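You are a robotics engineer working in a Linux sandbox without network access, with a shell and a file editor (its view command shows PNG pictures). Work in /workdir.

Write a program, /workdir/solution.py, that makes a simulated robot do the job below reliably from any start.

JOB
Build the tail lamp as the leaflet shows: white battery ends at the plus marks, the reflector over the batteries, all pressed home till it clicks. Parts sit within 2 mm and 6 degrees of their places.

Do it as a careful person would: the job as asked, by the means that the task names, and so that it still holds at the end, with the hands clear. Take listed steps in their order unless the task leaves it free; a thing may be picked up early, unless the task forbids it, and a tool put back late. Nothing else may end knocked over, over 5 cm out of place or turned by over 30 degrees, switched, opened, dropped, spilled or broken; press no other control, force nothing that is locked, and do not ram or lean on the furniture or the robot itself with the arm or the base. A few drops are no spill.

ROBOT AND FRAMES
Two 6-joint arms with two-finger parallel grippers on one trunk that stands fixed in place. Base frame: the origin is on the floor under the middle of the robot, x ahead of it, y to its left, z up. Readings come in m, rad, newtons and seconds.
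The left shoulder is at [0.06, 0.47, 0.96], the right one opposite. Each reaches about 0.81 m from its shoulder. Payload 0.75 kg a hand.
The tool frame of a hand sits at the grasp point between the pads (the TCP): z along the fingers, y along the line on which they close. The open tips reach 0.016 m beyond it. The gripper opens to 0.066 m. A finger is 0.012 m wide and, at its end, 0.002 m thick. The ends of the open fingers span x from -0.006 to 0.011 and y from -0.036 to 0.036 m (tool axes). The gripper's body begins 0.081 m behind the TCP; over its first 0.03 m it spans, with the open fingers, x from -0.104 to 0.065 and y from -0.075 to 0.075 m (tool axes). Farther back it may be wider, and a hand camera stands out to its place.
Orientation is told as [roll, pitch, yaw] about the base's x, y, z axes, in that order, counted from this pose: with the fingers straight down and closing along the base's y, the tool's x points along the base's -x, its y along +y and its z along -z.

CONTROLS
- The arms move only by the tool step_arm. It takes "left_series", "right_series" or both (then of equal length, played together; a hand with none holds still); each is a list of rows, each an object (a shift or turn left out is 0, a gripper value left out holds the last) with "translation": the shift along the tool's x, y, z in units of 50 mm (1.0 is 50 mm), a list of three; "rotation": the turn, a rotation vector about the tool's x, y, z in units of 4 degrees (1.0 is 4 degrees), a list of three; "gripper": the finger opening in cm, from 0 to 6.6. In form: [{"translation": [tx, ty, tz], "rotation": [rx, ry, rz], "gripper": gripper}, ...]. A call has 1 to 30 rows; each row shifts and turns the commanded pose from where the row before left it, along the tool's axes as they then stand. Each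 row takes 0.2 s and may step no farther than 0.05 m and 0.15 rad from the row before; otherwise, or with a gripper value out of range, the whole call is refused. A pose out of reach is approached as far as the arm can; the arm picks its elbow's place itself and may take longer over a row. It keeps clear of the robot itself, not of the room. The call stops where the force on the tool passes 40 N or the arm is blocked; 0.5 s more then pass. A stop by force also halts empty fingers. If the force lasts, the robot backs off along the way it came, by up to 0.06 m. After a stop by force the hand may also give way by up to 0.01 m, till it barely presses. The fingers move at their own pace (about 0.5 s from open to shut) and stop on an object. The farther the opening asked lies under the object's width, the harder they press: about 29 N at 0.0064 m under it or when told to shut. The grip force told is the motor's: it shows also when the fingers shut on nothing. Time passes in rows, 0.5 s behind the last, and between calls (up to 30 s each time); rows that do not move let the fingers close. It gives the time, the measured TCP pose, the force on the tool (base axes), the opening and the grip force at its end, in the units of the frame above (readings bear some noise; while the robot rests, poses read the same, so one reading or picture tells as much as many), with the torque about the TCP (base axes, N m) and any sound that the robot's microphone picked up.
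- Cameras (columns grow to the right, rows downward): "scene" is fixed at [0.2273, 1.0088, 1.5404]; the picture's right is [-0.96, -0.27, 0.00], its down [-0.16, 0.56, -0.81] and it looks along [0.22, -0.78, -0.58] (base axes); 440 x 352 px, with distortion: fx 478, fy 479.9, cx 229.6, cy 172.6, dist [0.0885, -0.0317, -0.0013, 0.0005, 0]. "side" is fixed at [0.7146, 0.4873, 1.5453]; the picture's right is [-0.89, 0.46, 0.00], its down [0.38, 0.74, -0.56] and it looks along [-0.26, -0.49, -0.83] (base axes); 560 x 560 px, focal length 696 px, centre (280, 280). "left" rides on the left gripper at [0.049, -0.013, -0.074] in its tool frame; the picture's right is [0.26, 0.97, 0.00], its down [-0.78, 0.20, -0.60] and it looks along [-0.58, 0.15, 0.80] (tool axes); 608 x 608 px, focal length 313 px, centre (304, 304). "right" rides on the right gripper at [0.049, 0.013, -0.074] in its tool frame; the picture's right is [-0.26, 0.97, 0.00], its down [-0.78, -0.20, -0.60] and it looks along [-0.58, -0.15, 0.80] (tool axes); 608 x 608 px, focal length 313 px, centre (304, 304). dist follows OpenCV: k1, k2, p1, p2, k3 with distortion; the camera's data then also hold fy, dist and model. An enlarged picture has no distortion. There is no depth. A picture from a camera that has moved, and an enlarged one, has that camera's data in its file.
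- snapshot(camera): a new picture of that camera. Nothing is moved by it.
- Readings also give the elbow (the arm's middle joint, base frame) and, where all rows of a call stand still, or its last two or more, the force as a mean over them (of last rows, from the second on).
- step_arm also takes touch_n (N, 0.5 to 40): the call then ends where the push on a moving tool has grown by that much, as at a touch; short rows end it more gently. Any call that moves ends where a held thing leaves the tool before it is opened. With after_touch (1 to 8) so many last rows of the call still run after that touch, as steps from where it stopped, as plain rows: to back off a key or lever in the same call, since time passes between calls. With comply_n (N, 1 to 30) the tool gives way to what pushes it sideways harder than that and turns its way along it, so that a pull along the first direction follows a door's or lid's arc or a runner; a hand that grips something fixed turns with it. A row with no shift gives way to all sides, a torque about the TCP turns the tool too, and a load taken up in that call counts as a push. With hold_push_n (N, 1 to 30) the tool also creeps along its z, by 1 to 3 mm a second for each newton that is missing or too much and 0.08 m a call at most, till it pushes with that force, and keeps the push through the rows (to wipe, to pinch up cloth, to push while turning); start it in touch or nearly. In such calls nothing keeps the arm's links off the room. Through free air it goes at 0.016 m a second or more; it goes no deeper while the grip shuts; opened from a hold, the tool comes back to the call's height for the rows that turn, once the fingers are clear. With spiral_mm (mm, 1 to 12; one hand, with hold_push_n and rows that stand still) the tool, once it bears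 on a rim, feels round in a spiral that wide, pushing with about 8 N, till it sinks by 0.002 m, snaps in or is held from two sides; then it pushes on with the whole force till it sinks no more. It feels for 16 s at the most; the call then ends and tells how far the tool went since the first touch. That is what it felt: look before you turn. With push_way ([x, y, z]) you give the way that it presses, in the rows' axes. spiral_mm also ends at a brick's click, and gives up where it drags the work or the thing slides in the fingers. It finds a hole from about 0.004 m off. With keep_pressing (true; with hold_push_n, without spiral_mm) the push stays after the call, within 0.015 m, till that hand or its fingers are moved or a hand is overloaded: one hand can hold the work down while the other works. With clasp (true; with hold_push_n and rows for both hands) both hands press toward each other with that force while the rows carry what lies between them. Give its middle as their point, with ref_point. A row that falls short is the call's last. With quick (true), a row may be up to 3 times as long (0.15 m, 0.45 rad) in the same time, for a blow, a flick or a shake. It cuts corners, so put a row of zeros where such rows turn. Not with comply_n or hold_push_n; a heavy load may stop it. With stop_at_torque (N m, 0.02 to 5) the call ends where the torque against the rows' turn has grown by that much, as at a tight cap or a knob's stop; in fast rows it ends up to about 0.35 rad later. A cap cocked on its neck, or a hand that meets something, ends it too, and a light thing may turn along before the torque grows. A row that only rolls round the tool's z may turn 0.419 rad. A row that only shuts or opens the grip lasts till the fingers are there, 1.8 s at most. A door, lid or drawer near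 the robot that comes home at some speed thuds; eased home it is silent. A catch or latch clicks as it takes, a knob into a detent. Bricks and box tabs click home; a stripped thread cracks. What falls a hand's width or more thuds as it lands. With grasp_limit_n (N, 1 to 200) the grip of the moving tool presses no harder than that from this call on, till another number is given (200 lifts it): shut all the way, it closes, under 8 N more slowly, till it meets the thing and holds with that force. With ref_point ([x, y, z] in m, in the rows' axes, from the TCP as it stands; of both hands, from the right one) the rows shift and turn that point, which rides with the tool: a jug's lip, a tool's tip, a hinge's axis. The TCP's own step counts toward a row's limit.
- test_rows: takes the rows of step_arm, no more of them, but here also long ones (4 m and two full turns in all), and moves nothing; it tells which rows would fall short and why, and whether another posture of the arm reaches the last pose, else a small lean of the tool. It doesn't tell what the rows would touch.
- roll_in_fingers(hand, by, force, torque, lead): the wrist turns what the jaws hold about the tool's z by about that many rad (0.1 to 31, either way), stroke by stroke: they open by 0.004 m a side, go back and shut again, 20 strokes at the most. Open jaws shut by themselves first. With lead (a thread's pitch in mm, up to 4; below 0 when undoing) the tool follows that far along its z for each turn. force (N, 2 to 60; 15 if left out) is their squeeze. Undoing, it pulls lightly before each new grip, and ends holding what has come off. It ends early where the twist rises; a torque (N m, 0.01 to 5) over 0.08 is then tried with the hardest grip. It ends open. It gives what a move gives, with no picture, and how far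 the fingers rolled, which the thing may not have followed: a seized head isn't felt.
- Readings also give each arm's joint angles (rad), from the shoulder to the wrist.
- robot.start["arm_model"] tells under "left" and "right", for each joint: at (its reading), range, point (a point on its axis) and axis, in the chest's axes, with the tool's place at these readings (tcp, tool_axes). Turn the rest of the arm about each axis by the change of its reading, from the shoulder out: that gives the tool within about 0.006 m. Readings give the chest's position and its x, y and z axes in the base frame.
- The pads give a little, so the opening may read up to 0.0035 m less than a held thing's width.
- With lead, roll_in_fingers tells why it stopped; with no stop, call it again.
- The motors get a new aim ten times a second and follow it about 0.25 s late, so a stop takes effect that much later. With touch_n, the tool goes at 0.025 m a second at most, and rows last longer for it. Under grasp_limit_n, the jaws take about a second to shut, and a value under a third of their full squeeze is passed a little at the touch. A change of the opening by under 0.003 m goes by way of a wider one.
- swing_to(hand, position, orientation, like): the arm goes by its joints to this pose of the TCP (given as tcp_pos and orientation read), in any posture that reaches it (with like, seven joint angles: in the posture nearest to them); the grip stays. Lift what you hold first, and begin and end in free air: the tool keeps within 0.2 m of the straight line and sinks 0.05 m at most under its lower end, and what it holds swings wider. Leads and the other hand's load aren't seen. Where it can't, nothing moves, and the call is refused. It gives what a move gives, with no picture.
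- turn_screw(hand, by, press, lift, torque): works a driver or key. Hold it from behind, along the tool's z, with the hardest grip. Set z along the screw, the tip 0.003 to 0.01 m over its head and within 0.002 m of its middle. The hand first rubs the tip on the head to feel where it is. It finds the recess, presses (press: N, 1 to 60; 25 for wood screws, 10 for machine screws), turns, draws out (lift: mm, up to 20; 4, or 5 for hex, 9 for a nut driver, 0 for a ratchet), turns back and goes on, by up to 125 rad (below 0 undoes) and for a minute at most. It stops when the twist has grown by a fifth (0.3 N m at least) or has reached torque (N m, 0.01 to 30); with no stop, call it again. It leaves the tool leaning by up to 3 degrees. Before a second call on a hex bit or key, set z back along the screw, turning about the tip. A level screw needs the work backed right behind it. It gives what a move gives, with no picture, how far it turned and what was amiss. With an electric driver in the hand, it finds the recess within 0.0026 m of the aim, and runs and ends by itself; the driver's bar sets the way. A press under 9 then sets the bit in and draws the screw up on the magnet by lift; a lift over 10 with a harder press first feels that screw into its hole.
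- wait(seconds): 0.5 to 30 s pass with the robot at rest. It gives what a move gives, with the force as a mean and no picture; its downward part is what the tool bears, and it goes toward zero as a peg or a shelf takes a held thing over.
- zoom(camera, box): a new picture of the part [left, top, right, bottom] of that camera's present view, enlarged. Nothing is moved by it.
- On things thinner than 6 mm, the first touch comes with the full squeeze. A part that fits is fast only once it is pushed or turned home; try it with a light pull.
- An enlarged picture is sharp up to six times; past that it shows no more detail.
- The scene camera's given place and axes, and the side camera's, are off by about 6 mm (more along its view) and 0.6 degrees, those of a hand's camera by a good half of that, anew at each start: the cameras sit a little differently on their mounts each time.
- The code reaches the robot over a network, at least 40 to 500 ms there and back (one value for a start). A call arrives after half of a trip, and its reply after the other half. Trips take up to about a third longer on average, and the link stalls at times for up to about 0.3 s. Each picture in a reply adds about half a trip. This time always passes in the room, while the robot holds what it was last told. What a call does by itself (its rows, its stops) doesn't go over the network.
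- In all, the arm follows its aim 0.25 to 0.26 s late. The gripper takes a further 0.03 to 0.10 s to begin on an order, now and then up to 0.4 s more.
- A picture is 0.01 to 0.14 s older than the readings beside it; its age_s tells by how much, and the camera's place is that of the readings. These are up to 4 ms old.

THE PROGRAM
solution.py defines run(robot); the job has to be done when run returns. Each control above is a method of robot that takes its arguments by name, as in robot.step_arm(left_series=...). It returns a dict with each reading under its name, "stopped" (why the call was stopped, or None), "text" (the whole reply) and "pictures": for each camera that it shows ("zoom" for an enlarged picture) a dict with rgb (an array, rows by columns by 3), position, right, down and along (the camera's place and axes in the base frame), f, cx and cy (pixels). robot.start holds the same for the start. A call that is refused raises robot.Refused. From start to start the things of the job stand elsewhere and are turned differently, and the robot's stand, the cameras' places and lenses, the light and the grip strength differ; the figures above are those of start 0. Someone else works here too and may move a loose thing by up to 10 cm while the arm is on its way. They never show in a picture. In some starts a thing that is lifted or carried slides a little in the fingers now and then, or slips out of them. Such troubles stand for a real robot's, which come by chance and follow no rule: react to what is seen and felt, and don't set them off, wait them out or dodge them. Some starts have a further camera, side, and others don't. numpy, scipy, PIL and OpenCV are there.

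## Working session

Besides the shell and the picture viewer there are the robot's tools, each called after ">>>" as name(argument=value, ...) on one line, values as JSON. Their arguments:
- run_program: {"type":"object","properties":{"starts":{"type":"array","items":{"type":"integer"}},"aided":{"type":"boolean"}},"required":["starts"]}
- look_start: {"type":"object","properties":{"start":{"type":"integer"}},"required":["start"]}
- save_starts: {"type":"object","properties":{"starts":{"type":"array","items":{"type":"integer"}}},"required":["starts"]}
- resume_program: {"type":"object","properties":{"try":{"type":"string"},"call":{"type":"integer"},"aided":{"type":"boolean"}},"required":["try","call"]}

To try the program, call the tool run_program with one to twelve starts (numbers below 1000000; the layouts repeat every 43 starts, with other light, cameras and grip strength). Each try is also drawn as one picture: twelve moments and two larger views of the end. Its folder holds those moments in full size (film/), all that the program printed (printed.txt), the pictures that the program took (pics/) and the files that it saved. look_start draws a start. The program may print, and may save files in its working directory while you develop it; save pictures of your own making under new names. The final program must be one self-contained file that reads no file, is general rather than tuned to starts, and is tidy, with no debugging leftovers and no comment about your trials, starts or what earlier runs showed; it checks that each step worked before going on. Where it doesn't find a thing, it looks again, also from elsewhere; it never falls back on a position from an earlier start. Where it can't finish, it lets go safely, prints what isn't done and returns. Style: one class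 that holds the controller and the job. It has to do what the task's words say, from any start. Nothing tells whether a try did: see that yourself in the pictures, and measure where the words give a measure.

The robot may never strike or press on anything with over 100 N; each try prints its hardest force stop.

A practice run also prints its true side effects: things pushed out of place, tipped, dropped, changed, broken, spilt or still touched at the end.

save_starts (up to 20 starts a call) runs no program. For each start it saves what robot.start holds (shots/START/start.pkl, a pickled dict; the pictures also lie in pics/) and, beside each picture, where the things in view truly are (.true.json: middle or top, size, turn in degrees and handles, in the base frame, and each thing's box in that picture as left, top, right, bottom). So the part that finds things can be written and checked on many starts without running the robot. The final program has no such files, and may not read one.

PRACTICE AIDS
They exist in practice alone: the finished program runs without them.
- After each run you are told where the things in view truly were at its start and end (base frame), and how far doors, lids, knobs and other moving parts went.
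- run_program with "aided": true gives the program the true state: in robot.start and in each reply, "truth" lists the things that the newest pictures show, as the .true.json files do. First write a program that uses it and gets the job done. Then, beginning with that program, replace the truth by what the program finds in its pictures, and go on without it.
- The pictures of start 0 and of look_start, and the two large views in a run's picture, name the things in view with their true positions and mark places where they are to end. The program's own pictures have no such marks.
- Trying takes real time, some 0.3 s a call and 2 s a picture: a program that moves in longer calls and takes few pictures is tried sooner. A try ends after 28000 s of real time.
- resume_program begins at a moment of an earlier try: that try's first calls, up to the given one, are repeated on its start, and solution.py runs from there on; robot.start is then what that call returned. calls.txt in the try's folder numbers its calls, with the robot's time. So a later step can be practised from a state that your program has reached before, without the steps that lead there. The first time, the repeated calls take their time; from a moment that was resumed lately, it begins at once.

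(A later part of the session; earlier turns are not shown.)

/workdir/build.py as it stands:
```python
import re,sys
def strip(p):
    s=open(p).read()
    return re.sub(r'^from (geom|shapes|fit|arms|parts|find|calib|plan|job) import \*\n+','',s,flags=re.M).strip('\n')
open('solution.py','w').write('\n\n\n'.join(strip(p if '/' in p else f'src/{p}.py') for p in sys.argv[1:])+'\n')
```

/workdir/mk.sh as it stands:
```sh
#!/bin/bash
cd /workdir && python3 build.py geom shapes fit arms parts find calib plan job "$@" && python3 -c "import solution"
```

```bash
cd /workdir; cat v/p1.txt v/p2.txt; nproc; top -bn1 | head -12
```

```text
0 6.4s base:l24(0.99,1.81)>[0.37,0.10,180] batt:l-0(1.04,1.32) batt:l16(0.91,1.65) circ:l-0(1.93,1.57) mirr:r24(1.34,0.96) seal:l-0(1.53,1.47) lens:r32(0.97,1.41)>[0.37,-0.11,-40]! lens:l24(0.94,1.02) refl:l-0(1.86,1.36)
1 10.2s base:l16(0.97,1.78)>[0.29,0.05,80] batt:r-0(1.57,1.04) batt:r-0(1.40,0.98) circ:l-0(1.57,1.62) PULL mirr:l46(0.98)[-96.59  25.88] mirr:l24(1.02,1.30) seal:l-0(1.09,1.51) lens:r8(1.32,1.06) refl:l-0(1.18,1.38)
5 6.5s base:l24(1.06,1.59)>[0.39,0.04,40]! batt:r-8(1.20,1.01) batt:r8(1.37,1.00) circ:l-0(1.94,1.09) mirr:l-0(1.00,1.05) seal:l-0(1.52,1.09) PULL lens:r28(1.13)[-43.47 -11.65] base:l-0(1.09,1.07)>[0.39,0.04,-120] lens:r16(0.93,1.18) refl:l-0(1.74,1.12)
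12 7.0s base:l24(1.01,1.58)>[0.33,-0.02,180]! batt:r-0(1.37,1.24) batt:r-0(1.20,1.12) circ:l-0(1.72,1.02) mirr:r-0(1.57,1.35) seal:l8(1.45,1.04) PULL lens:r16(0.91)[-57.96 -15.53] lens:r-0(0.96,1.25) refl:r8(0.92,1.26)
6 7.3s base:l32(0.96,1.60)>[0.38,0.02,80] batt:r-0(1.41,1.04) batt:r8(1.47,1.10) base:l-0(1.04,1.09)>[0.39,0.04,-140] circ:l-0(1.48,1.04) mirr:l-0(1.71,1.03) seal:l-0(0.98,1.09) lens:r16(0.97,1.05) refl:l-0(1.12,1.05)
2 6.6s batt:l-0(1.07,1.49) batt:l-0(1.00,1.39) circ:l-0(1.71,1.19) mirr:l16(1.07,1.38) seal:l-0(1.21,1.34) lens:l16(0.94,0.93) refl:l-0(1.51,1.45)
3 7.5s base:r24(1.02,1.51)>[0.30,-0.05,160] batt:r-0(1.97,1.51) batt:r-0(1.82,1.38) circ:l-0(1.71,1.03) mirr:r-0(2.15,1.47) seal:l8(1.33,1.04) lens:r-0(1.38,1.46) refl:r-0(0.92,1.43)
4 7.2s base:l8(1.02,1.38)>[0.32,0.02,-100] batt:r8(1.81,1.03) batt:r8(1.50,1.09) circ:l-0(1.77,1.08) mirr:r-0(1.27,1.25) seal:l-0(1.34,1.24) lens:r16(0.93,1.40) refl:l-0(1.53,1.36)
7 7.0s base:l24(0.94,1.92)>[0.28,0.02,-80] batt:r8(1.85,1.11) batt:r-0(1.67,1.09) circ:l-0(1.74,1.18) mirr:l-0(1.23,1.14) seal:l-0(1.25,1.36) lens:r-0(1.03,1.12) refl:l-0(1.58,1.50)
8 4.9s base:l16(1.06,1.69)>[0.43,0.27,0]! batt:l8(0.95,2.03) batt:l16(0.94,1.65) circ:l-0(1.72,1.68) mirr:l32(1.10,1.06) seal:l-0(1.49,1.80) lens:r16(0.97,0.97)>[0.47,-0.03,100] lens:l24(0.96,1.34) refl:l-0(1.38,1.89)
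19 5.2s base:r24(1.01,1.66)>[0.33,-0.20,-80] batt:r-0(1.37,1.83) batt:r-0(1.26,1.95) base:l40(0.95,1.19)>[0.38,0.25,180] circ:l-0(1.71,2.04) mirr:l24(1.04,1.83) seal:l-0(1.28,1.94) lens:r24(1.17,0.97)>[0.48,-0.00,0]! lens:l32(1.00,1.41) refl:l-0(1.41,1.84)
14 4.6s batt:r-0(1.71,1.13) batt:r8(1.68,1.03) base:l16(1.02,2.36)>[0.41,0.35,160] circ:l-0(2.05,2.15) mirr:l8(0.96,2.17) seal:l-0(1.68,2.01) lens:l-0(1.25,2.01) refl:l-0(1.82,1.90)
10 5.9s base:l8(0.99,1.22)>[0.31,0.00,-140] batt:r-0(1.35,1.02) batt:r-0(1.15,1.02) circ:l-0(1.93,1.11) mirr:l-0(1.58,1.10) seal:l-0(1.52,1.18) lens:r16(0.90,1.58) refl:l-0(1.74,1.18)
11 6.6s base:r16(1.01,1.35)>[0.35,0.01,-100] batt:r8(1.90,0.97) batt:r8(1.58,1.05) circ:l8(1.99,1.10) mirr:r-0(1.07,1.21) seal:l-0(1.54,1.10) lens:r8(1.35,1.18) refl:l-0(1.59,1.23)
13 7.5s base:r24(1.06,1.32)>[0.30,0.08,-140] batt:l-0(1.01,1.56) batt:l-0(1.03,1.69) circ:l-0(2.15,1.56) mirr:l-0(1.23,1.55) seal:l-0(1.79,1.61) lens:r8(1.01,1.48)>[0.41,-0.10,80] lens:r16(1.04,1.06) refl:l-0(2.09,1.60)
9 7.9s base:l16(0.93,1.51)>[0.37,0.07,60] batt:l-0(0.93,1.41) batt:r16(1.57,1.11) circ:l-0(1.59,1.45) mirr:l-0(1.79,1.43) seal:l-0(1.02,1.37) lens:r16(0.98,1.07) refl:l-0(1.41,1.29)
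15 6.7s batt:r-0(1.82,1.08) batt:r-0(1.79,1.15) circ:l8(1.94,1.17) mirr:l8(2.18,1.05) seal:l-0(1.43,1.17) lens:r8(1.03,1.43) refl:l-0(1.60,1.31)
16 7.7s base:l-0(1.46,1.55)>[0.27,0.05,80] batt:r-0(1.56,1.15) batt:r-0(1.34,1.11) circ:l-0(2.28,1.67) mirr:l-0(1.47,1.69) seal:l-0(2.01,1.55) lens:l24(0.99,1.03) refl:l-0(2.01,1.43)
17 6.6s base:r32(1.11,1.47)>[0.29,0.01,180] batt:r-0(1.68,1.19) batt:r-0(1.49,1.06) circ:l-0(2.17,1.35) mirr:l-0(1.42,1.36) seal:l-0(1.81,1.28) lens:r-0(0.96,1.19) refl:l-0(1.97,1.18)
18 5.2s base:l16(1.03,1.07)>[0.26,-0.10,80] batt:r-0(1.95,1.91) batt:r-0(1.82,1.87) circ:l-8(1.43,1.03) mirr:r-0(2.23,1.63) seal:r8(0.99,1.92) lens:r-0(1.33,1.79) refl:r-0(1.24,1.90)
2
top - 00:22:38 up  8:33,  0 users,  load average: 0.91, 1.54, 1.29
Tasks: 73 total, 1 running, 72 sleep, 0 d-sleep, 0 stopped, 0 zombie
%Cpu(s):  0.0 us,  2.2 sy,  0.0 ni, 91.3 id,  4.3 wa,  0.0 hi,  0.0 si,  2.2 st 
MiB Mem :   3987.3 total,   3533.5 free,    299.5 used,    380.1 buff/cache     
MiB Swap:      0.0 total,      0.0 free,      0.0 used.   3687.7 avail Mem 

  PID USER      PR  NI    VIRT    RES    SHR S  %CPU  %MEM     TIME+ COMMAND
 4369 agent     20   0    8484   5596   3340 R   4.9   0.1   0:00.01 top
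    1 root      10 -10   67888  13308   9836 S   0.0   0.3   1:47.52 process_a+
    2 root      20   0       0      0      0 S   0.0   0.0   0:00.00 kthreadd
    3 root      20   0       0      0      0 S   0.0   0.0   0:00.00 pool_work+
    4 root       0 -20       0      0      0 I   0.0   0.0   0:00.00 kworker/R+
```

```bash
cd /workdir; ./mk.sh exp/log.py
```

```text
(no output)
```

>>> run_program(starts=[2,4,11,12])

```text
start 2: the program ran to its end; ended at 1260 s after 534 calls; force stops 0; side effects: none; picture: runs/020_start2/film.png
truly, at the start (base frame, m): lamp base middle [0.426, 0.121, 0.749], turned -5.0 degrees; mirror block middle [0.273, -0.094, 0.745], turned -164.0 degrees; white seal middle [0.536, 0.246, 0.759], turned -83.0 degrees; green battery middle [0.325, -0.006, 0.757], turned -80.0 degrees; green battery middle [0.369, 0.001, 0.757], turned 100.0 degrees; circuit board middle [0.448, 0.269, 0.763], turned -83.0 degrees; red lens middle [0.452, 0.004, 0.753], turned 81.0 degrees; red reflector middle [0.456, 0.206, 0.761], turned -83.0 degrees; dome nut middle [0.526, 0.433, 0.756], turned -90.0 degrees; ribbed board middle [0.347, -0.003, 0.748], turned -80.0 degrees; amber reflector middle [0.63, 0.433, 0.78], turned 0.0 degrees; pedal end plate middle [0.576, 0.465, 0.759], turned -90.0 degrees; dome nut middle [0.526, 0.497, 0.756], turned -90.0 degrees; ribbed board middle [0.5, 0.242, 0.749], turned -83.0 degrees; amber reflector middle [0.63, 0.497, 0.78], turned 0.0 degrees; peg board middle [0.608, 0.465, 0.752], turned -90.0 degrees
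truly, at the end (base frame, m): lamp base middle [0.455, 0.107, 0.749], turned -11.0 degrees; mirror block middle [0.489, 0.101, 0.759], turned 169.0 degrees; white seal middle [0.455, 0.107, 0.746], turned -11.0 degrees; green battery middle [0.43, 0.099, 0.754], turned -11.0 degrees; green battery middle [0.435, 0.124, 0.754], turned -9.0 degrees; circuit board middle [0.483, 0.102, 0.757], turned -11.0 degrees; red lens middle [0.455, 0.107, 0.761], turned -10.0 degrees; red reflector middle [0.429, 0.112, 0.775], turned -10.0 degrees; dome nut middle [0.526, 0.433, 0.756], turned -90.0 degrees; dome nut middle [0.526, 0.497, 0.756], turned -90.0 degrees; ribbed board middle [0.5, 0.242, 0.749], turned -83.0 degrees; pedal end plate middle [0.576, 0.465, 0.759], turned -90.0 degrees; amber reflector middle [0.63, 0.433, 0.78], turned 0.0 degrees; peg board middle [0.608, 0.465, 0.752], turned -90.0 degrees; amber reflector middle [0.63, 0.497, 0.78], turned 0.0 degrees
1 -0.4  0.4 -0.2 -0.2  0.4] REL [ 2.2 -0.8 21.5  0.1  0.2 -0.4]
 480       rel [ 1.8  1.7 10.2 -3.6  1.5  0.2] [ 2.7 -3.3  1.3]
 481   cmp 0.53/665[-0.  0.  0.  0.  0.  0.] 0.47/197[-0.2  0.1  0.  -0.1 -0.1  0.1] REL [ 2.1  1.6 10.2 -3.5  1.6  0.1]
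 482       rel [ 1.5  0.4  6.3 -3.5  1.5 -0. ] [0.2 0.2 2.7]
 483       rel [ 0.6  1.3  4.4 -3.3  1.7 -0.2] [-6.7  5.8  1.9]
 483    home True 1 [ 1.   0.3  0.1  0.  -0.2  0.3] q3 1.25
 484       rel [-2.1 -2.3  4.6 -3.   1.7 -0.4] [ 0.2  0.8 -1. ]
 485       rel [-4.8 -3.8  1.2 -0.  -0.2 -0.1] [-6.2  7.2  1.8]
 486   cmp 0.53/665[ 0.  0. -0. -0. -0. -0.] 0.40/246[-0.9  0.9 -0.2 -0.2 -0.2  0.2] REL [ 0.6 -0.3  1.3  0.2  0.  -0.4]
 486   lowered [ 0.6 -0.3  1.3]
      [call 487 heard snap stopped None ]
 487    bear 6 z 745.3 [ 3.5 -2.9  6. ]
 490    grip 64.0 -> 64.3
 492  FIT_IN None clicks 4 clock 1165.5
 492 MOVE reflector left x0 yaw180 lean-0 heel0 w44 from (453 209 756.4 -82°) to None clock 1165.5
 494   sight base far True 0.55/828[ 0.8 -0.4 -0.1 -0.4  0.2 -0.3] 0.18/976[-4.  -3.4 -8.5 -2.  -0.9  4. ] (454 108 738.4 -8°)
 496   sight reflector far True 0.63/232[ 0.1  1.2 -0.4  0.3 -0.3  0.1] 0.63/232[ 0.2  1.2 -0.4  0.3 -0.1 -6.9] (454 210 756.0 -82°)
 498   sight reflector near True 0.61/232[ 0.1  0.3 -0.  -0.2 -0.  -0. ] (454 210 755.9 -82°)
 499    grip 58.0 -> 58.0
 501    home True 2 [ 0.4  0.1  1.  -0.4  0.1  0.1] q3 1.55
 503    grip 0.0 -> 42.8
 505   held 0.62/199[-0.2  0.1 -0.2 -0.3 -0.   0.1] width 42.8
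 507   cmp 0.57/198[-0.1 -0.2  0.4  0.3  0.2  0.1] 0.58/422[ 0.1  0.2 -0.3 -0.  -0.2 -0. ] REL [-1.2  1.2 16.2  0.4  0.5 -0.3]
 518    home False 10 [-1.1  0.7 -0.7  0.2  0.1 -0. ] q3 1.29
 519   cmp 0.40/198[-0.   0.2  0.  -0.  -0.1 -0. ] 0.41/203[-5.3 -0.3  2.2  0.2 -5.9 -0.3] 0.58/432[-1.   0.3  0.1 -0.   0.  -0.3] REL [ 2.1 -1.2  5.5 -0.2 -0.1  0.3]
 523    home True 4 [-0.1 -0.2  0.2 -0.2 -0.4 -0.4] q3 1.29
 524   cmp 0.31/198[ 0.   0.1  0.1 -0.  -0.   0. ] 0.42/196[-1.5  0.4  3.6  0.6 -0.3 -0.4] 0.58/440[ 0.   0.1 -0.  -0.  -0.1 -0.1] REL [0.1 0.  4.6 0.2 0.4 0.5]
 526   cmp 0.37/198[-0.   0.1  0.1 -0.  -0.2  0.1] 0.44/204[-3.6 -0.8  3.3 -0.4 -6.7 -0.8] 0.58/450[ 0.4  0.9 -0.2  0.1  0.  -0.8] REL [ 0.5 -0.9  2.2 -0.  -0.   0.9]
 526   lowered [ 0.5 -0.9  2.2]
 527    bear 6 z 771.3 [ 4.  -4.6 10.9]
      [call 528 heard snap stopped None ]
 528    bear 12 z 769.5 [ 3.4 -3.8 13.4]
 531    grip 50.0 -> 50.0
 533  FIT_IN None clicks 5 clock 1255.3
The lamp is built.
 534 END clock 1260.0

start 4: the program ran to its end; ended at 1712 s after 562 calls; force stops 0; side effects: none; picture: runs/020_start4/film.png
truly, at the start (base frame, m): lamp base middle [0.404, 0.021, 0.749], turned 13.0 degrees; mirror block middle [0.306, -0.015, 0.745], turned -157.0 degrees; white seal middle [0.481, 0.189, 0.759], turned -81.0 degrees; green battery middle [0.362, -0.166, 0.757], turned -69.0 degrees; green battery middle [0.405, -0.15, 0.757], turned 111.0 degrees; circuit board middle [0.393, 0.209, 0.763], turned -81.0 degrees; red lens middle [0.557, -0.127, 0.753], turned 171.0 degrees; red reflector middle [0.403, 0.146, 0.761], turned -81.0 degrees; ribbed board middle [0.446, 0.183, 0.749], turned -81.0 degrees; ribbed board middle [0.384, -0.158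, 0.748], turned -69.0 degrees; dome nut middle [0.576, 0.333, 0.756], turned -90.0 degrees; dome nut middle [0.576, 0.397, 0.756], turned -90.0 degrees; pedal end plate middle [0.626, 0.365, 0.759], turned -90.0 degrees
truly, at the end (base frame, m): lamp base middle [0.347, 0.032, 0.749], turned -99.0 degrees; mirror block middle [0.342, -0.002, 0.759], turned -99.0 degrees; white seal middle [0.348, 0.033, 0.746], turned -99.0 degrees; green battery middle [0.364, 0.053, 0.754], turned -97.0 degrees; green battery middle [0.338, 0.057, 0.755], turned -99.0 degrees; circuit board middle [0.343, 0.004, 0.757], turned -99.0 degrees; red lens middle [0.347, 0.032, 0.761], turned -99.0 degrees; red reflector middle [0.351, 0.058, 0.775], turned -98.0 degrees; ribbed board middle [0.384, -0.156, 0.748], turned -69.0 degrees; ribbed board middle [0.445, 0.183, 0.749], turned -81.0 degrees; dome nut middle [0.576, 0.397, 0.756], turned -90.0 degrees; dust cap middle [0.548, 0.52, 0.75], turned -90.0 degrees; dome nut middle [0.576, 0.333, 0.756], turned -90.0 degrees; pedal end plate middle [0.626, 0.365, 0.759], turned -90.0 degrees
8  3.7 -1.4 -0.5]
 507       rel [-2.4 -1.6  9.8  3.1 -1.3  0. ] [-3.3 -4.5  2.7]
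 507    home True 1 [ 0.8 -0.1 -0.8  0.1 -0.2  0. ] q3 1.18
 508   cmp 0.56/566[-0.  0. -0. -0. -0.  0.] 0.43/232[-0.2  0.  -0.2 -0.1  0.1  0. ] REL [-2.2 -1.6 10.   3.2 -1.4 -0. ]
 509       rel [-2.5 -0.9  6.   3.4 -1.2 -0. ] [0.1 1.  1.9]
 510       rel [-2.5 -0.8  5.2  3.5 -1.1 -0.1] [ 3.9  5.9 -0.7]
 511       rel [-2.  -2.4  4.6  3.  -1.2 -0.2] [ 3.9  6.5 -1.3]
 511    home True 2 [ 0.4  0.8 -0.2  0.2 -0.3  0.2] q3 1.18
 512       rel [ 1.5  1.6  4.1  3.  -1.6  0. ] [-2.1 -2.5 -1.6]
 513       rel [ 4.4  3.1  1.4 -0.1  0.   0.2] [-1.1  1.3  1.4]
 514   cmp 0.57/566[-0.  0.  0.  0.  0.  0.] 0.34/235[-0.8 -2.1  0.  -0.  -0.  -0.4] REL [ 0.7  0.7  1.4 -0.   0.1  0.6]
 514   lowered [0.7 0.7 1.4]
      [call 515 heard snap stopped None ]
 515    bear 6 z 745.9 [-0.2 -0.7  9. ]
 518    grip 64.0 -> 64.2
 520  FIT_IN None clicks 4 clock 1597.4
 520 MOVE reflector left x0 yaw180 lean-0 heel0 w44 from (399 149 756.5 -81°) to None clock 1597.4
 523   sight base far True 0.63/794[ 2.6  0.4  1.1 -0.2 -1.   0.4] 0.63/794[ 3.6 -5.   1.1 -0.1 -0.4 -8.3] (345 36 739.6 -98°)
 525   sight reflector far True 0.67/233[-0.2  1.1  0.3 -0.  -0.  -0.1] 0.67/233[-0.1  1.1  0.3 -0.1  0.  -5.9] (400 149 756.8 -81°)
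 527   sight reflector near True 0.66/232[-0.1 -0.2 -0.3 -0.  -0.1  0.1] (399 149 756.5 -81°)
 528    grip 58.0 -> 58.3
 529    home True 1 [ 0.2  0.7  1.1  0.4 -0.4 -0.2] q3 1.55
 531    grip 0.0 -> 42.9
 533   held 0.67/200[ 0.2  0.1  0.1 -0.2 -0.1  0.2] width 42.9
 535   cmp 0.53/200[-0.  -0.1  0.1  0.1  0.1  0. ] 0.53/200[-0.1 -0.1  0.1  0.1  0.1  0.1] 0.63/423[ 0.2 -0.4 -0.2 -0.2 -0.2 -0.1] REL [-0.  -0.9 19.1  0.4  0.5 -0. ]
 546    home False 10 [ 1.8  0.5  0.9  0.1 -0.2  0.1] q3 1.38
 547   cmp 0.55/200[-0.1 -0.1  0.2  0.2  0.1  0. ] 0.56/200[-0.1 -0.1  0.3  0.3  0.2  0.1] 0.58/428[ 0.1 -0.2  0.1  0.1  0.  -0. ] REL [-2.  -0.2  3.8 -0.2  0.2 -0.1]
 553    home True 6 [ 0.  -0.2  0.2  0.2 -0.  -0.1] q3 1.37
 554   cmp 0.37/200[-0.  -0.1  0.1  0.2  0.   0. ] 0.43/203[-2.1  0.3  3.5 -0.   2.6 -0.1] 0.58/461[ 0.   0.3 -0.   0.1 -0.   0. ] REL [-0.   0.   4.6 -0.2  0.1  0.1]
      [call 555 heard snap stopped None ]
 556   cmp 0.61/200[-0.2 -0.1  0.1  0.   0.1 -0. ] 0.57/426[ 0.4 -0.1  0.1  0.  -0.1 -0.1] REL [-0.2 -0.1  0.4 -0.1  0.1  0.1]
 556   lowered [-0.2 -0.1  0.4]
 559    grip 50.0 -> 49.8
 561  FIT_IN None clicks 5 clock 1706.1
The lamp is built.
 562 END clock 1712.2

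start 11: the program ran to its end; ended at 1243 s after 534 calls; force stops 0; side effects: none; picture: runs/020_start11/film.png
truly, at the start (base frame, m): lamp base middle [0.436, -0.003, 0.749], turned -92.0 degrees; mirror block middle [0.352, -0.01, 0.745], turned -104.0 degrees; white seal middle [0.446, 0.203, 0.759], turned -66.0 degrees; green battery middle [0.34, -0.161, 0.757], turned -91.0 degrees; green battery middle [0.385, -0.161, 0.757], turned 89.0 degrees; circuit board middle [0.355, 0.2, 0.763], turned -66.0 degrees; red lens middle [0.486, -0.196, 0.753], turned 122.0 degrees; red reflector middle [0.381, 0.141, 0.761], turned -66.0 degrees; ribbed board middle [0.363, -0.161, 0.748], turned -91.0 degrees; ribbed board middle [0.413, 0.188, 0.749], turned -66.0 degrees; leaflet middle [0.663, 0.038, 0.873], turned -92.0 degrees; dome nut middle [0.476, 0.333, 0.756], turned -90.0 degrees
truly, at the end (base frame, m): lamp base middle [0.337, 0.011, 0.755], turned -108.0 degrees; mirror block middle [0.344, -0.042, 0.745], turned -110.0 degrees; white seal middle [0.446, 0.203, 0.759], turned -66.0 degrees; green battery middle [0.357, 0.03, 0.758], turned -107.0 degrees; green battery middle [0.332, 0.037, 0.758], turned -108.0 degrees; circuit board middle [0.329, -0.015, 0.766], turned -107.0 degrees; red lens middle [0.486, -0.196, 0.753], turned 122.0 degrees; red reflector middle [0.381, 0.141, 0.761], turned -66.0 degrees; dome nut middle [0.476, 0.397, 0.756], turned -90.0 degrees; dust cap middle [0.448, 0.52, 0.75], turned -90.0 degrees; dome nut middle [0.476, 0.333, 0.756], turned -90.0 degrees; pedal end plate middle [0.526, 0.365, 0.759], turned -90.0 degrees; ribbed board middle [0.413, 0.188, 0.749], turned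 -66.0 degrees; ribbed board middle [0.367, -0.161, 0.748], turned -91.0 degrees; amber reflector middle [0.58, 0.397, 0.78], turned 0.0 degrees; peg board middle [0.558, 0.365, 0.752], turned -90.0 degrees
blockNone table 739.1 clock 999.4
Trouble: a pose is out of the right arm's reach.
 402    grip 73.6 -> 65.6
 407   cand mirror block 0.13/271 | 
 417   cand mirror block 0.18/270 | 
 425 SURVEY mirror blockNone table 739.1 clock 1042.4
Trouble: a pose is out of the right arm's reach.
 427    grip 73.6 -> 65.6
 432   cand mirror block 0.16/272 | 
 442   cand mirror block 0.40/249 | (351 -37 740.5 71°)0.81
 444 SURVEY mirror block(351 -38 738.9 71°) table 739.0 clock 1075.9
 444 MOVE mirror block right x0 yaw-90 lean-0 heel0 w22 from (351 -38 738.9 -109°) to None clock 1075.9
 446   sight base far True 0.51/1464[-0.3  1.1  5.6 -0.1 -5.6 -0. ] 0.51/1465[ 2.  -3.5  5.6 -0.2 -5.9 -1.8] (343 14 744.9 -107°)
 448   sight mirror block far False 0.28/257[ 0.1 -0.6  0.2  0.  -0.5  0. ] 0.11/270[ 0.1  0.7  0.   0.5 -0.1  0.2] (351 -38 738.9 -109°)
 450   sight mirror block far False 0.29/257[-0.3 -0.5  0.4  0.2 -0.2 -0.5] 0.29/257[-2.2  0.5  0.5  0.4 -0.  -4.3] (351 -38 738.9 -109°)
Trouble: the mirror block is not where it was.
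 452    grip 73.6 -> 65.6
 457   cand mirror block 0.13/271 | 
 462   cand mirror block 0.14/270 | 
 466   cand mirror block 0.19/270 | 
 469   cand mirror block 0.39/249 | 
 477 SURVEY mirror blockNone table 739.1 clock 1137.8
Trouble: a pose is out of the right arm's reach.
 479    grip 73.6 -> 65.6
 484   cand mirror block 0.16/272 | 
 492   cand mirror block 0.19/270 | 
 496   cand mirror block 0.18/270 0.40/249 | (351 -37 739.6 71°)0.80
 498 SURVEY mirror block(351 -37 738.8 71°) table 738.9 clock 1171.5
 498 MOVE mirror block right x0 yaw0 lean8 heel0 w37 from (351 -37 738.8 -109°) to None clock 1171.5
 500   sight base far True 0.47/1463[ 0.1 -0.1  5.3  0.2 -5.3 -0.2] 0.47/1463[ 5.1  0.2  5.3  0.2 -5.8 -1.9] (342 14 745.0 -107°)
 502   sight mirror block far False 0.29/244[ 0.4 -0.7 -0.1 -0.7  0.3 -0.5] 0.12/270[-1.8  1.9  0.5 -0.3 -0.1 11.4] (351 -37 738.8 -109°)
 504   sight mirror block far False 0.33/235[-1.2  0.1 -1.9 -0.4  2.7  0.3] 0.19/263[ 0.6 -0.2 -2.2 -1.   3.  -3.1] (351 -37 738.8 -109°)
Trouble: the mirror block is not where it was.
 506    grip 73.6 -> 65.6
 511   cand mirror block 0.16/272 | 
 519   cand mirror block 0.19/270 | 
 522   cand mirror block 0.40/249 | 
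 530 SURVEY mirror blockNone table 739.1 clock 1233.3
Trouble: a pose is out of the right arm's reach.
 532    grip 73.6 -> 65.6
Giving up: the mirror block could not be fitted.
Not done: mirror block, seal, lens, reflector.
 534 END clock 1242.5

start 12: the program ran to its end; ended at 1193 s after 507 calls; force stops 0; side effects: none; picture: runs/020_start12/film.png
truly, at the start (base frame, m): lamp base middle [0.579, 0.076, 0.749], turned -146.0 degrees; mirror block middle [0.341, -0.101, 0.745], turned 126.0 degrees; white seal middle [0.404, 0.092, 0.759], turned -86.0 degrees; green battery middle [0.409, -0.112, 0.757], turned -99.0 degrees; green battery middle [0.453, -0.119, 0.757], turned 81.0 degrees; circuit board middle [0.318, 0.12, 0.763], turned -86.0 degrees; red lens middle [0.604, -0.171, 0.753], turned 106.0 degrees; red reflector middle [0.323, 0.056, 0.761], turned -86.0 degrees; ribbed board middle [0.369, 0.089, 0.749], turned -86.0 degrees; ribbed board middle [0.431, -0.116, 0.748], turned -99.0 degrees; dome nut middle [0.576, 0.333, 0.756], turned -90.0 degrees; dome nut middle [0.576, 0.397, 0.756], turned -90.0 degrees; pedal end plate middle [0.626, 0.365, 0.759], turned -90.0 degrees
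truly, at the end (base frame, m): lamp base middle [0.36, -0.034, 0.749], turned -176.0 degrees; mirror block middle [0.326, -0.037, 0.759], turned -177.0 degrees; white seal middle [0.36, -0.034, 0.746], turned -176.0 degrees; green battery middle [0.382, -0.02, 0.754], turned -177.0 degrees; green battery middle [0.384, -0.046, 0.754], turned -176.0 degrees; circuit board middle [0.331, -0.036, 0.757], turned -177.0 degrees; red lens middle [0.36, -0.034, 0.761], turned -176.0 degrees; red reflector middle [0.386, -0.033, 0.775], turned -176.0 degrees; dust cap middle [0.548, 0.52, 0.75], turned -90.0 degrees; dome nut middle [0.576, 0.397, 0.756], turned -90.0 degrees; ribbed board middle [0.434, -0.118, 0.748], turned -98.0 degrees; dome nut middle [0.576, 0.333, 0.756], turned -90.0 degrees; ribbed board middle [0.368, 0.089, 0.749], turned -86.0 degrees; pedal end plate middle [0.626, 0.365, 0.759], turned -90.0 degrees
bear 6 z 746.3 [6.4 8.6 9. ]
 437    grip 64.0 -> 64.3
 439  FIT_IN None clicks 4 clock 1034.4
 439 MOVE reflector right x0 yaw0 lean8 heel0 w44 from (324 50 757.0 -87°) to None clock 1034.4
 442   sight base far True 0.59/568[-3.6 -1.7 -0.1 -0.1  0.9  0.9] 0.29/591[ -4.6  -0.8  -0.1   0.2   0.3 -11. ] (364 -40 738.8 -176°)
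 444   sight reflector far True 0.62/233[-0.8 -0.8  0.5  0.8  0.2  0.3] 0.62/233[-0.8  2.1  0.5  0.5  0.   3.6] (323 51 757.4 -86°)
 446    home True 1 [ 0.  -1.   0.7 -0.2 -0.1 -0.1] q3 0.97
 447   sight reflector near True 0.59/233[-0.  -0.1 -0.4 -0.2  0.  -0. ] (323 51 757.0 -86°)
 448    grip 58.0 -> 58.7
 451    home True 3 [ 0.7 -0.   1.  -0.5 -0.2 -0. ] q3 0.97
 456    home True 4 [ 0.6  0.7  0.2  0.4 -0.1 -0.1] q3 0.96
 457    grip 0.0 -> 42.8
 459   held 0.65/198[-0.6  0.2  0.1  0.3  0.3 -0.1] width 42.8
 461   cmp 0.58/198[ 0.1 -0.   0.1  0.  -0.3 -0.1] 0.54/196[ 0.4  0.2  0.2  0.  -0.  -0.1] REL [ 2.2  1.4 18.1  0.1 -0.5  0.4]
 472    home False 10 [-0.7 -1.   0.3  0.3 -0.1 -0.2] q3 1.25
 473   cmp 0.44/198[ 0.1 -0.   0.1  0.1 -0.3 -0. ] 0.47/208[ 5.   0.5  3.7  0.4  3.9 -0.6] 0.53/211[ 2.1  0.7 -0.2 -0.1  0.  -0.5] REL [-1.4  0.   4.6 -0.2  0.1  0.7]
 478    home True 5 [ 0.1  0.3  0.3  0.3 -0.4 -0.2] q3 1.26
 479   cmp 0.46/198[ 0.   0.   0.1  0.  -0.2 -0. ] 0.54/212[ 4.7  0.5  4.3 -0.2  0.5 -0.1] 0.54/191[-0.2  0.3  0.1  0.  -0.   0. ] REL [ 0.1 -0.6  4.4 -0.3  0.4  0.2]
 489    home False 10 [-1.5 -0.6  0.7  0.2 -0.2 -0. ] q3 1.26
 490   cmp 0.38/198[ 0.  -0.   0.1  0.1 -0.3 -0. ] 0.48/199[ 0.7 -0.1  1.3  0.4 -1.7 -0.4] 0.50/159[ 1.2 -0.8  0.1  0.  -0.   0. ] REL [ 0.3  1.5  4.  -0.2  0.2 -0. ]
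 495    home True 5 [ 0.1  0.1 -1.4  0.   0.2 -0.1] q3 1.24
 496   cmp 0.46/198[ 0.1 -0.   0.1  0.  -0.3 -0. ] 0.50/199[ 0.8  0.2  1.4 -0.1 -1.7 -0. ] 0.44/202[ 0.4 -0.1 -0.2 -0.  -0.1  0. ] REL [-0.5 -0.1  6.4  0.  -0.2  0.1]
 497    home True 1 [-0.3 -0.1  1.3 -0.1  0.3  0. ] q3 1.24
 498   cmp 0.45/198[ 0.1 -0.   0.1  0.1 -0.3 -0. ] 0.47/202[ 3.9  0.3  3.4 -0.1  0.8  0. ] 0.50/178[ 0.2 -0.1 -0.3 -0.1 -0.   0. ] REL [ 0.2  0.1  3.8  0.2 -0.3 -0. ]
 500   cmp 0.41/200[ 0.2 -0.1  0.   0.   0.3 -0. ] 0.49/198[ 2.2 -0.1  0.8 -0.1  4.2  0.2] 0.54/206[ 0.1 -0.1  0.2  0.  -0.  -0. ] REL [-0.3 -0.5  1.4 -0.2 -0.1 -0.2]
 500   lowered [-0.3 -0.5  1.4]
      [call 501 heard snap stopped None ]
 501    bear 6 z 770.3 [2.8 3.3 8.8]
 504    grip 50.0 -> 50.1
 506  FIT_IN None clicks 5 clock 1187.9
The lamp is built.
 507 END clock 1193.4
```

```bash
cd /workdir; cut -c1-260 runs/020_start11/printed.txt | grep -v "cand \|eye " | head -150
```

```text
  52 SURVEY base(440 -2 738.7 -90°) battery(346 -162 756.4 -90°) battery(392 -162 755.7 90°) circuit board(354 199 755.7 -65°) mirror block(355 -10 738.4 77°) seal(444 203 757.3 115°) lens(494 -195 738.2 123°) reflector(381 141 755.9 115°) table 738.5 clock 11
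  52 MOVE base right x15 yaw0 lean16 heel0 w58 from (440 -2 738.7 -90°) to (345 10 738.5 -100°) clock 117.3
  54   sight base far True 0.48/1528[-0.7  3.5  0.6  0.3  0.4 -0.3] 0.48/1528[-3.7 -1.5  0.6  0.3  0.3 -0.7] (442 -1 737.4 -90°)
  56   sight base near True 0.48/1512[ 0.2 -0.2 -0.   0.1  0.  -0.1] (441 -1 737.4 -90°)
  66    home False 10 [-1.4  0.2  0.8  0.1  0.3  0. ] q3 1.05
  69    home True 2 [ 1.4  0.5 -0.6  0.  -0.4  0. ] q3 1.05
  70    grip 0.0 -> 56.9
      [call 71 heard None stopped stopped in row 8 (right hand): the held thing left the tool; the commanded pose is now the measured one ]
Trouble: the base is not in the fingers.
  73    grip 30.0 -> 29.9
 100 SURVEY base(439 -3 737.5 -90°) table 737.3 clock 272.0
 100 MOVE base right x0 yaw0 lean16 heel0 w58 from (439 -3 737.5 -90°) to (345 10 737.3 -100°) clock 272.0
 102   sight base far True 0.48/1422[ 0.3  0.9 -0.3  0.   0.  -0.1] 0.48/1422[-2.7 -0.1 -0.3  0.  -0.  -0.5] (439 -2 737.4 -90°)
 104   sight base near True 0.47/1495[ 0.2  0.1  0.   0.  -0.  -0. ] (439 -2 737.4 -90°)
 110    home True 6 [-0.2 -0.2  2.1  0.1  0.3  0.2] q3 0.97
 114    home True 3 [ 0.1 -0.3 -0.5 -0.2 -0.  -0.2] q3 0.98
 115    grip 0.0 -> 56.9
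 117   held 0.44/1454[ 0.   0.1  0.1 -0.1 -0.  -0.2] width 56.9
 117  put_down (345 10 737.3 -100°)
 119   held 0.43/1454[ 0. -0. -0. -0. -0.  0.] width 56.9
 125    home False 6 [ 6.4  6.6 -3.1 -0.1 -0.5 -1.1] q3 1.35
 128    grip 68.0 -> 65.9
 131   sight base far True 0.42/1495[-0.5 -0.2  8.6  0.2 -8.1 -0.1] 0.21/1515[-1.7 -2.3  1.  -1.8 -1.3  4.5] (340 20 745.9 -99°)
 131 MOVE battery right x0 yaw180 lean-16 heel0 w14 from (348 -160 755.4 -89°) to None clock 355.5
 134   sight base far True 0.50/1510[ 0.6  1.1 -0.   0.1 -0.6  0. ] 0.39/1467[-2.3 -0.7 -0.6  0.1 -6.6  5.4] (341 20 745.9 -99°)
 136   sight battery far True 0.47/141[-1.3 -1.  -0.3  0.  -1.3  0. ] 0.49/141[-1.3  1.  -0.4 -0.  -1.6  0.7] (347 -158 755.4 -89°)
 138   sight battery near True 0.45/140[ 0.4 -0.3 -0.   0.   0.   0. ] (347 -158 755.8 -89°)
 139    grip 28.0 -> 28.3
 140    home True 1 [-0.5  0.1  0.5  0.4  0.5  0. ] q3 1.96
 143    home True 2 [ 1.  -1.1 -0.9  0.1  0.3  0. ] q3 1.96
 144    grip 0.0 -> 12.9
 146   held 0.56/105[-0.3 -0.1  1.   0.   1.1 -0.4] width 12.9
 148   cmp 0.51/106[ 0.1 -0.  -0.  -0.  -0.   0. ] 0.31/622[ 1.   0.4  2.9 -0.3 -1.1 -0.1] 0.29/618[ 0.8  0.4  1.6 -0.2  0.2 -0.1] REL [ 0.6  1.  25.7  0.8  1.   0.3]
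 154    home True 5 [-0.3 -0.2  0.7 -0.   0.4  0.2] q3 1.11
 155   cmp 0.50/105[-0.1 -0.1  0.1  0.  -0.1 -0.1] 0.28/627[ 1.4  0.1  0.5 -0.1 -0.4 -0.9] 0.29/628[ 1.4  0.   0.5 -0.5 -0.5 -1. ] REL [-1.2 -0.5 13.1  0.5  0.   0.6]
 159    home True 4 [ 0.  -0.1 -0.6  0.1  0.4  0.1] q3 1.10
 160   cmp 0.47/103[-0.   0.1  0.2 -0.  -0.2 -0. ] 0.52/106[-0.1  0.2  0.9 -0.   0.6 -0.2] 0.29/614[ 0.3  0.  -0.2 -0.1  0.  -0.3] 0.28/634[ 0.2 -0.2 -0.2  0.4 -0.2 -0.7] REL [-0.4 -0.1 14.6 -0.  -0.4  0.2]
 162   cmp 0.45/107[ 0.1  0.   0.2  0.  -0.1 -0. ] 0.53/107[ 0.2  0.2  0.9 -0.   2.2 -0.6] 0.28/633[-1.8  0.2  0.1 -0.1  0.3 -0.2] 0.27/634[-1.8 -0.2 -0.1  0.2 -0.1 -0.7] REL [-0.6  0.7 11.2  0.3  0.1  0.1]
 162   lowered [-0.6  0.7 11.2]
 164   cmp 0.46/97[ 0.3 -0.   0.   0.  -0.1 -0.1] 0.51/107[-0.1  0.3  1.3  0.   0.8 -0.5] 0.30/604[ 0.5  0.  -0.5 -0.2  0.1 -0.3] 0.31/600[ 0.5 -0.2 -0.6  0.2  0.1 -0.8] REL [-3.7  2.4 20.1  0.2  0.3  0.7]
 165    home True 1 [-1.   0.3  1.6  0.2 -0.2 -0.3] q3 1.13
 175    home True 9 [ 0.  -0.1  0.   0.   0.3  0.1] q3 1.11
 176   cmp 0.46/108[ 0.3  0.   0.1 -0.  -0.1 -0.1] 0.50/107[-0.2  0.3  1.6  0.   0.8 -0.4] 0.30/639[0.2 0.1 0.2 0.1 0.  0.3] 0.30/641[0.2 0.1 0.2 0.2 0.  0.3] REL [-0.2  0.2 13.6 -0.1 -0.4 -0.4]
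 178   cmp 0.42/100[-0.1 -0.   0.   0.  -0.2 -0.1] 0.51/108[-0.1  0.3  1.4  0.   0.6 -0.3] 0.28/626[-0.3 -0.2 -0.1 -0.3  0.2 -0.4] 0.27/601[ 5.5 -0.1  1.3  0.3 -0.6 -0.3] REL [-1.1 -0.2 10.6  0.3 -0.1  0.2]
 178   lowered [-1.1 -0.2 10.6]
 180   cmp 0.40/103[-0.2 -0.1  0.   0.  -0.1 -0.1] 0.53/98[-0.1  0.3  1.4  0.  -0.2 -0.5] 0.28/596[ 0.8  0.9 -0.1 -0.6 -0.4 -1. ] 0.28/596[ 0.8  0.9 -0.1 -0.6 -0.5 -1. ] REL [-1.9 -1.3 18.6  1.   0.1  0.6]
 183    home True 2 [ 0.3 -0.  -0.2 -0.1 -0.1 -0.1] q3 1.12
 184   cmp 0.54/102[ 0.  -0.   0.  -0.   0.1  0. ] 0.27/598[ 2.3 -0.2 -0.2 -0.  -0.  -0.8] 0.27/600[ 2.4 -0.2 -0.2 -0.1  0.1 -0.8] REL [-2.9 -0.2 14.2  0.2  0.1  0.9]
 191    home True 7 [ 0.3 -0.1 -0.2  0.1  0.3  0.1] q3 1.13
 192   cmp 0.51/106[-0.  0.  0. -0.  0. -0.] 0.28/571[ 2.9  0.  -0.3  0.   0.  -0.6] 0.28/572[ 3.  -0.  -0.3 -0.   0.  -0.6] REL [-3.4 -0.2 14.3 -0.1 -0.3  0.5]
 196    home True 4 [ 0.4 -0.4 -0.9 -0.1 -0.1 -0.1] q3 1.16
 197   cmp 0.50/107[ 0.  0. -0.  0.  0.  0.] 0.28/578[ 2.7 -0.3  0.1 -0.   0.  -0.6] 0.30/571[ 2.9 -0.2  1.2 -0.  -1.6 -0.5] REL [-2.6  0.4 14.2  0.1  1.7  0.6]
 207    home False 10 [ 1.1  0.1 -0.6  0.2  0.1 -0.1] q3 1.12
 208   cmp 0.54/106[-0.1  0.   0.1  0.   0.1  0. ] 0.30/589[ 2.2  0.3 -0.  -0.  -0.2 -1. ] 0.38/594[ 2.5  0.3  1.2  1.1 -2.1 -1.2] REL [-2.9 -0.4 14.  -1.3  2.1  1.3]
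 211    home True 3 [-0.2  0.3  0.6 -0.1  0.1 -0.1] q3 1.10
 212   cmp 0.51/106[ 0.   0.   0.  -0.   0.1 -0. ] 0.39/652[-1.7  1.1 -0.3  0.   0.2  0.4] REL [ 2.  -1.2 13.4  0.  -0.1 -0.3]
 215   cmp 0.53/106[ 0.  -0.   0.  -0.   0.1  0. ] 0.47/613[-2.5  0.2  1.1  0.2 -1.2 -0.6] REL [-0.5  0.3  5.9 -0.1  2.1  0.3]
 215   lowered [-0.5  0.3  5.9]
      [call 216 heard snap stopped None ]
 216    bear 6 z 758.2 [1.6 3.  6.6]
 219    grip 20.0 -> 19.5
 221  FIT_IN None clicks 1 clock 611.3
 221 MOVE battery right x0 yaw0 lean16 heel0 w14 from (393 -158 755.2 91°) to None clock 611.3
 224   sight base far True 0.45/1295[-2.  -1.2  0.9 -0.1  0.2 -0.1] 0.45/1295[ 3.  -0.8  0.7 -0.2 -6.4 -1.2] (341 14 744.8 -106°)
 227   sight battery far True 0.51/176[-0.7  1.6  1.1  0.  -1.4 -0.3] 0.51/176[ 3.3 -0.4  1.1  0.  -1.7  0.3] (391 -158 756.8 90°)
 229   sight battery near True 0.47/176[ 0.2 -0.2  0.5  0.   0.1 -0.2] (392 -158 757.0 90°)
 230    grip 28.0 -> 28.1
 231    home True 1 [-0.9  0.3 -0.5  0.5  0.2 -0.1] q3 1.45
 233    grip 0.0 -> 12.9
 235   held 0.44/124[-0.6 -0.1 -0.4 -0.   0.3  1.1] width 12.9
 238   cmp 0.60/124[ 0.1 -0.   0.   0.  -0.1  0.1] 0.24/831[-1.9  0.   3.1 -0.7 -0.2 -0.4] 0.30/867[-1.3  0.2  6.8  0.2 -1.5 -0.3] REL [ 0.8  2.6 18.7  0.1  1.7  0.3]
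 240    home True 2 [-0.6 -0.2 -0.4  0.1 -0.5  0. ] q3 1.20
 251    home False 10 [ 1.4  0.4 -2.   0.1 -0.3 -0. ] q3 1.18
 252   cmp 0.46/124[-0.1 -0.   0.2  0.   0.2 -0.2] 0.31/838[ 0.6  0.   0.4 -0.1 -0.4  0.1] 0.42/866[ 1.4  0.  -0.1 -0.2 -3.7  0.2] REL [-1.  -0.4 17.7  0.1  4.1 -0.4]
 255    home True 3 [ 0.2 -0.4  0.6  0.3  0.1  0. ] q3 1.08
 256   cmp 0.53/125[ 0.   0.   0.1  0.   0.1 -0.3] 0.43/826[ 1.9 -0.1 -0.7 -0.1 -0.6  0.6] REL [-1.8  0.7 14.3 -0.2  0.7 -0.9]
 257    home True 1 [-0.4  0.2 -0.1  0.3 -0.1  0.1] q3 1.08
 258   cmp 0.58/125[ 0.   0.   0.1 -0.   0.  -0.2] 0.44/815[-0.  -0.  -0.  -0.1 -0.3 -0. ] REL [ 0.6 -0.2 14.1 -0.2  0.4 -0.3]
 260   cmp 0.60/124[ 0.   0.   0.  -0.  -0.  -0.2] 0.42/749[ 0.  -0.1 -0.   0.1 -0.2 -0. ] REL [-2.1  0.7 11.5 -0.   0.9 -0.2]
 260   lowered [-2.1  0.7 11.5]
 262   cmp 0.63/124[ 0.   0.   0.1 -0.  -0.  -0.1] 0.41/790[-0.2 -0.2 -0.3 -0.1  0.1  0.1] REL [-2.8  0.2 16.4 -0.2  0.5 -0. ]
 263    home True 1 [ 0.8  1.1 -0.7  0.6 -0.3  0.1] q3 1.04
 265    home True 1 [ 0.5  0.5  1.4  0.4 -0.1 -0. ] q3 1.06
 266   cmp 0.60/124[ 0.  -0.   0.   0.  -0.  -0.1] 0.42/748[ 0.2  0.2  0.3  0.1 -0.   0. ] REL [-0.6 -0.7 12.2 -0.4  0.1 -0. ]
 269   cmp 0.29/125[-0.1 -0.1  0.1  0.   0.1 -0.2] 0.51/126[ 0.6 -0.   1.3 -0.   8.7 -0.1] 0.41/721[-4.3  1.3  0.3  0.2  0.4  0.5] REL [ 1.1 -0.1  6.4 -0.   8.8 -0.6]
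 269   lowered [ 1.1 -0.1  6.4]
 270    bear 6 z 761.9 [-4.8 -8.6  9.3]
      [call 271 heard snap stopped None ]
 271    bear 12 z 757.6 [-1.6 -0.8 11.1]
 274    grip 20.0 -> 19.7
 276  FIT_IN None clicks 2 clock 752.7
 276 MOVE circuit board left x0 yaw180 lean-0 heel0 w38 from (354 203 756.1 -65°) to None clock 752.7
 279   sight base far True 0.53/802[-0.9  3.3 -0.6  0.2 -0.1  0.1] 0.53/802[-7.4  0.5 -0.5  0.2 -6.   0.2] (346 15 741.5 -105°)
 281   sight circuit board far True 0.61/392[-1.9  2.6 -2.1  0.1  1.1  0.1] 0.61/392[ 1.8  0.8 -2.1  0.1  1.1 -5.1] (356 203 755.6 -65°)
 283   sight circuit board near True 0.57/393[-0.3 -0.2 -0.2 -0.1  0.1  0. ] (356 203 755.8 -65°)
 284    grip 52.0 -> 52.2
 286    home True 1 [-0.3 -0.3 -0.4  0.  -0.2 -0.2] q3 1.87
 287    grip 0.0 -> 36.8
 289   held 0.61/324[-0.1  0.1  0.4  0.6 -0.1 -0.1] width 36.8
 291   cmp 0.59/324[ 0. -0. -0. -0.  0. -0.] 0.35/387[-1.8 -0.6  2.1 -0.4 -0.4 -1.1] REL [-0.5  6.9 20.3  0.9  0.7  1.9]
 294    home True 3 [ 0.8 -1.2 -0.9  0.  -0.6 -0.6] q3 0.97
 298    home True 3 [-0.4 -0.3 -1.1 -0.3  0.3  0. ] q3 1.00
 299   cmp 0.55/324[-0.  -0.   0.1 -0.  -0.   0. ] 0.33/352[ 0.2  0.2  0.   0.  -0.2  0.2] REL [ 0.3 -0.1  8.3  0.3 -0.2 -0.2]
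 301   cmp 0.58/324[-0.  -0.   0.  -0.  -0.1 -0. ] 0.34/339[ 3.2  0.4  0.2 -0.3 -0.8 -0.7] REL [-0.1  0.9  4.6  0.5  0.1  0.6]
 301   lowered [-0.1  0.9  4.6]
 303   cmp 0.59/324[-0.   0.   0.1  0.   0.1 -0. ] 0.38/383[ 0.2 -0.6  0.4  0.3 -1.4 -0.1] REL [-0.2 -0.2  4.  -0.1  1.8  0.7]
 306    home True 3 [-0.6 -1.1 -0.3  0.1  0.  -0.5] q3 1.01
 317    home True 10 [ 0.5  0.1  0.1  0.1 -0.1  0.4] q3 1.03
 318   cmp 0.55/324[ 0.  -0.  -0.1  0.   0.1  0. ] 0.37/351[ 1.   0.7  0.8  0.1 -0.6  0.5] REL [-1.3 -1.   6.1 -0.2  0.8 -0.9]
 321    home True 3 [-0.3 -0.3  0.8  0.2  0.  -0.1] q3 1.03
 322   cmp 0.55/324[ 0. -0.  0. -0. -0.  0.] 0.43/348[-0.9 -0.6  0.2  0.  -0.6  0. ] REL [ 1.4  0.8  5.9 -0.3  0.6  0. ]
 332    home False 10 [ 0.3 -0.1  1.4 -0.1  0.1 -0.1] q3 1.06
 333   cmp 0.52/324[ 0.  -0.   0.  -0.  -0.1 -0. ] 0.43/340[ 0.5  0.1 -0.1  0.1 -0.4 -0. ] REL [-0.6 -0.   5.8 -0.1  0.2  0.1]
 335   cmp 0.57/324[-0.  0. -0. -0. -0. -0.] 0.48/394[ 0.1 -0.4  0.   0.2 -0.8 -0.3] REL [-0.1  0.1  1.1 -0.3  0.7  0.4]
 335   lowered [-0.1  0.1  1.1]
      [call 336 heard snap stopped None ]
 336    bear 6 z 757.7 [-1.7  2.   7.5]
 339    grip 39.5 -> 39.9
 341  FIT_IN None clicks 3 clock 886.5
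 341 MOVE mirror block right x0 yaw0 lean-0 heel0 w37 from (357 -6 738.6 -103°) to None clock 886.5
 344   sight base far True 0.48/1535[-1.1 -0.3  1.7 -0.1 -0.4 -0.5] 0.48/1535[ 3.8  0.   1.6 -0.1 -5.9 -1.9] (342 14 744.7 -107°)
 346   sight mirror block far False 0.12/229[-0.7 -5.9 -0.4 -0.2 -0.1 -3. ] 0.14/271[-7.3 -2.2 -0.6  0.3 -0.8  5.5] (357 -6 738.6 -103°)
 348   sight mirror block far False 0.11/228[ 0.3 -5.8 -0.2 -0.5  0.  -2.5] 0.11/261[-8.9 -0.8 -1.2  0.  -0.2  2.6] (357 -6 738.6 -103°)
Trouble: the mirror block is not where it was.
 350    grip 73.6 -> 65.6
 374 SURVEY mirror blockNone table 739.1 clock 955.3
Trouble: a pose is out of the right arm's reach.
 376    grip 73.6 -> 65.6
 400 SURVEY mirror blockNone table 739.1 clock 999.4
Trouble: a pose is out of the right arm's reach.
 402    grip 73.6 -> 65.6
 425 SURVEY mirror blockNone table 739.1 clock 1042.4
Trouble: a pose is out of the right arm's reach.
 427    grip 73.6 -> 65.6
 444 SURVEY mirror block(351 -38 738.9 71°) table 739.0 clock 1075.9
 444 MOVE mirror block right x0 yaw-90 lean-0 heel0 w22 from (351 -38 738.9 -109°) to None clock 1075.9
 446   sight base far True 0.51/1464[-0.3  1.1  5.6 -0.1 -5.6 -0. ] 0.51/1465[ 2.  -3.5  5.6 -0.2 -5.9 -1.8] (343 14 744.9 -107°)
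 448   sight mirror block far False 0.28/257[ 0.1 -0.6  0.2  0.  -0.5  0. ] 0.11/270[ 0.1  0.7  0.   0.5 -0.1  0.2] (351 -38 738.9 -109°)
 450   sight mirror block far False 0.29/257[-0.3 -0.5  0.4  0.2 -0.2 -0.5] 0.29/257[-2.2  0.5  0.5  0.4 -0.  -4.3] (351 -38 738.9 -109°)
Trouble: the mirror block is not where it was.
 452    grip 73.6 -> 65.6
 477 SURVEY mirror blockNone table 739.1 clock 1137.8
Trouble: a pose is out of the right arm's reach.
 479    grip 73.6 -> 65.6
 498 SURVEY mirror block(351 -37 738.8 71°) table 738.9 clock 1171.5
 498 MOVE mirror block right x0 yaw0 lean8 heel0 w37 from (351 -37 738.8 -109°) to None clock 1171.5
 500   sight base far True 0.47/1463[ 0.1 -0.1  5.3  0.2 -5.3 -0.2] 0.47/1463[ 5.1  0.2  5.3  0.2 -5.8 -1.9] (342 14 745.0 -107°)
 502   sight mirror block far False 0.29/244[ 0.4 -0.7 -0.1 -0.7  0.3 -0.5] 0.12/270[-1.8  1.9  0.5 -0.3 -0.1 11.4] (351 -37 738.8 -109°)
 504   sight mirror block far False 0.33/235[-1.2  0.1 -1.9 -0.4  2.7  0.3] 0.19/263[ 0.6 -0.2 -2.2 -1.   3.  -3.1] (351 -37 738.8 -109°)
Trouble: the mirror block is not where it was.
```

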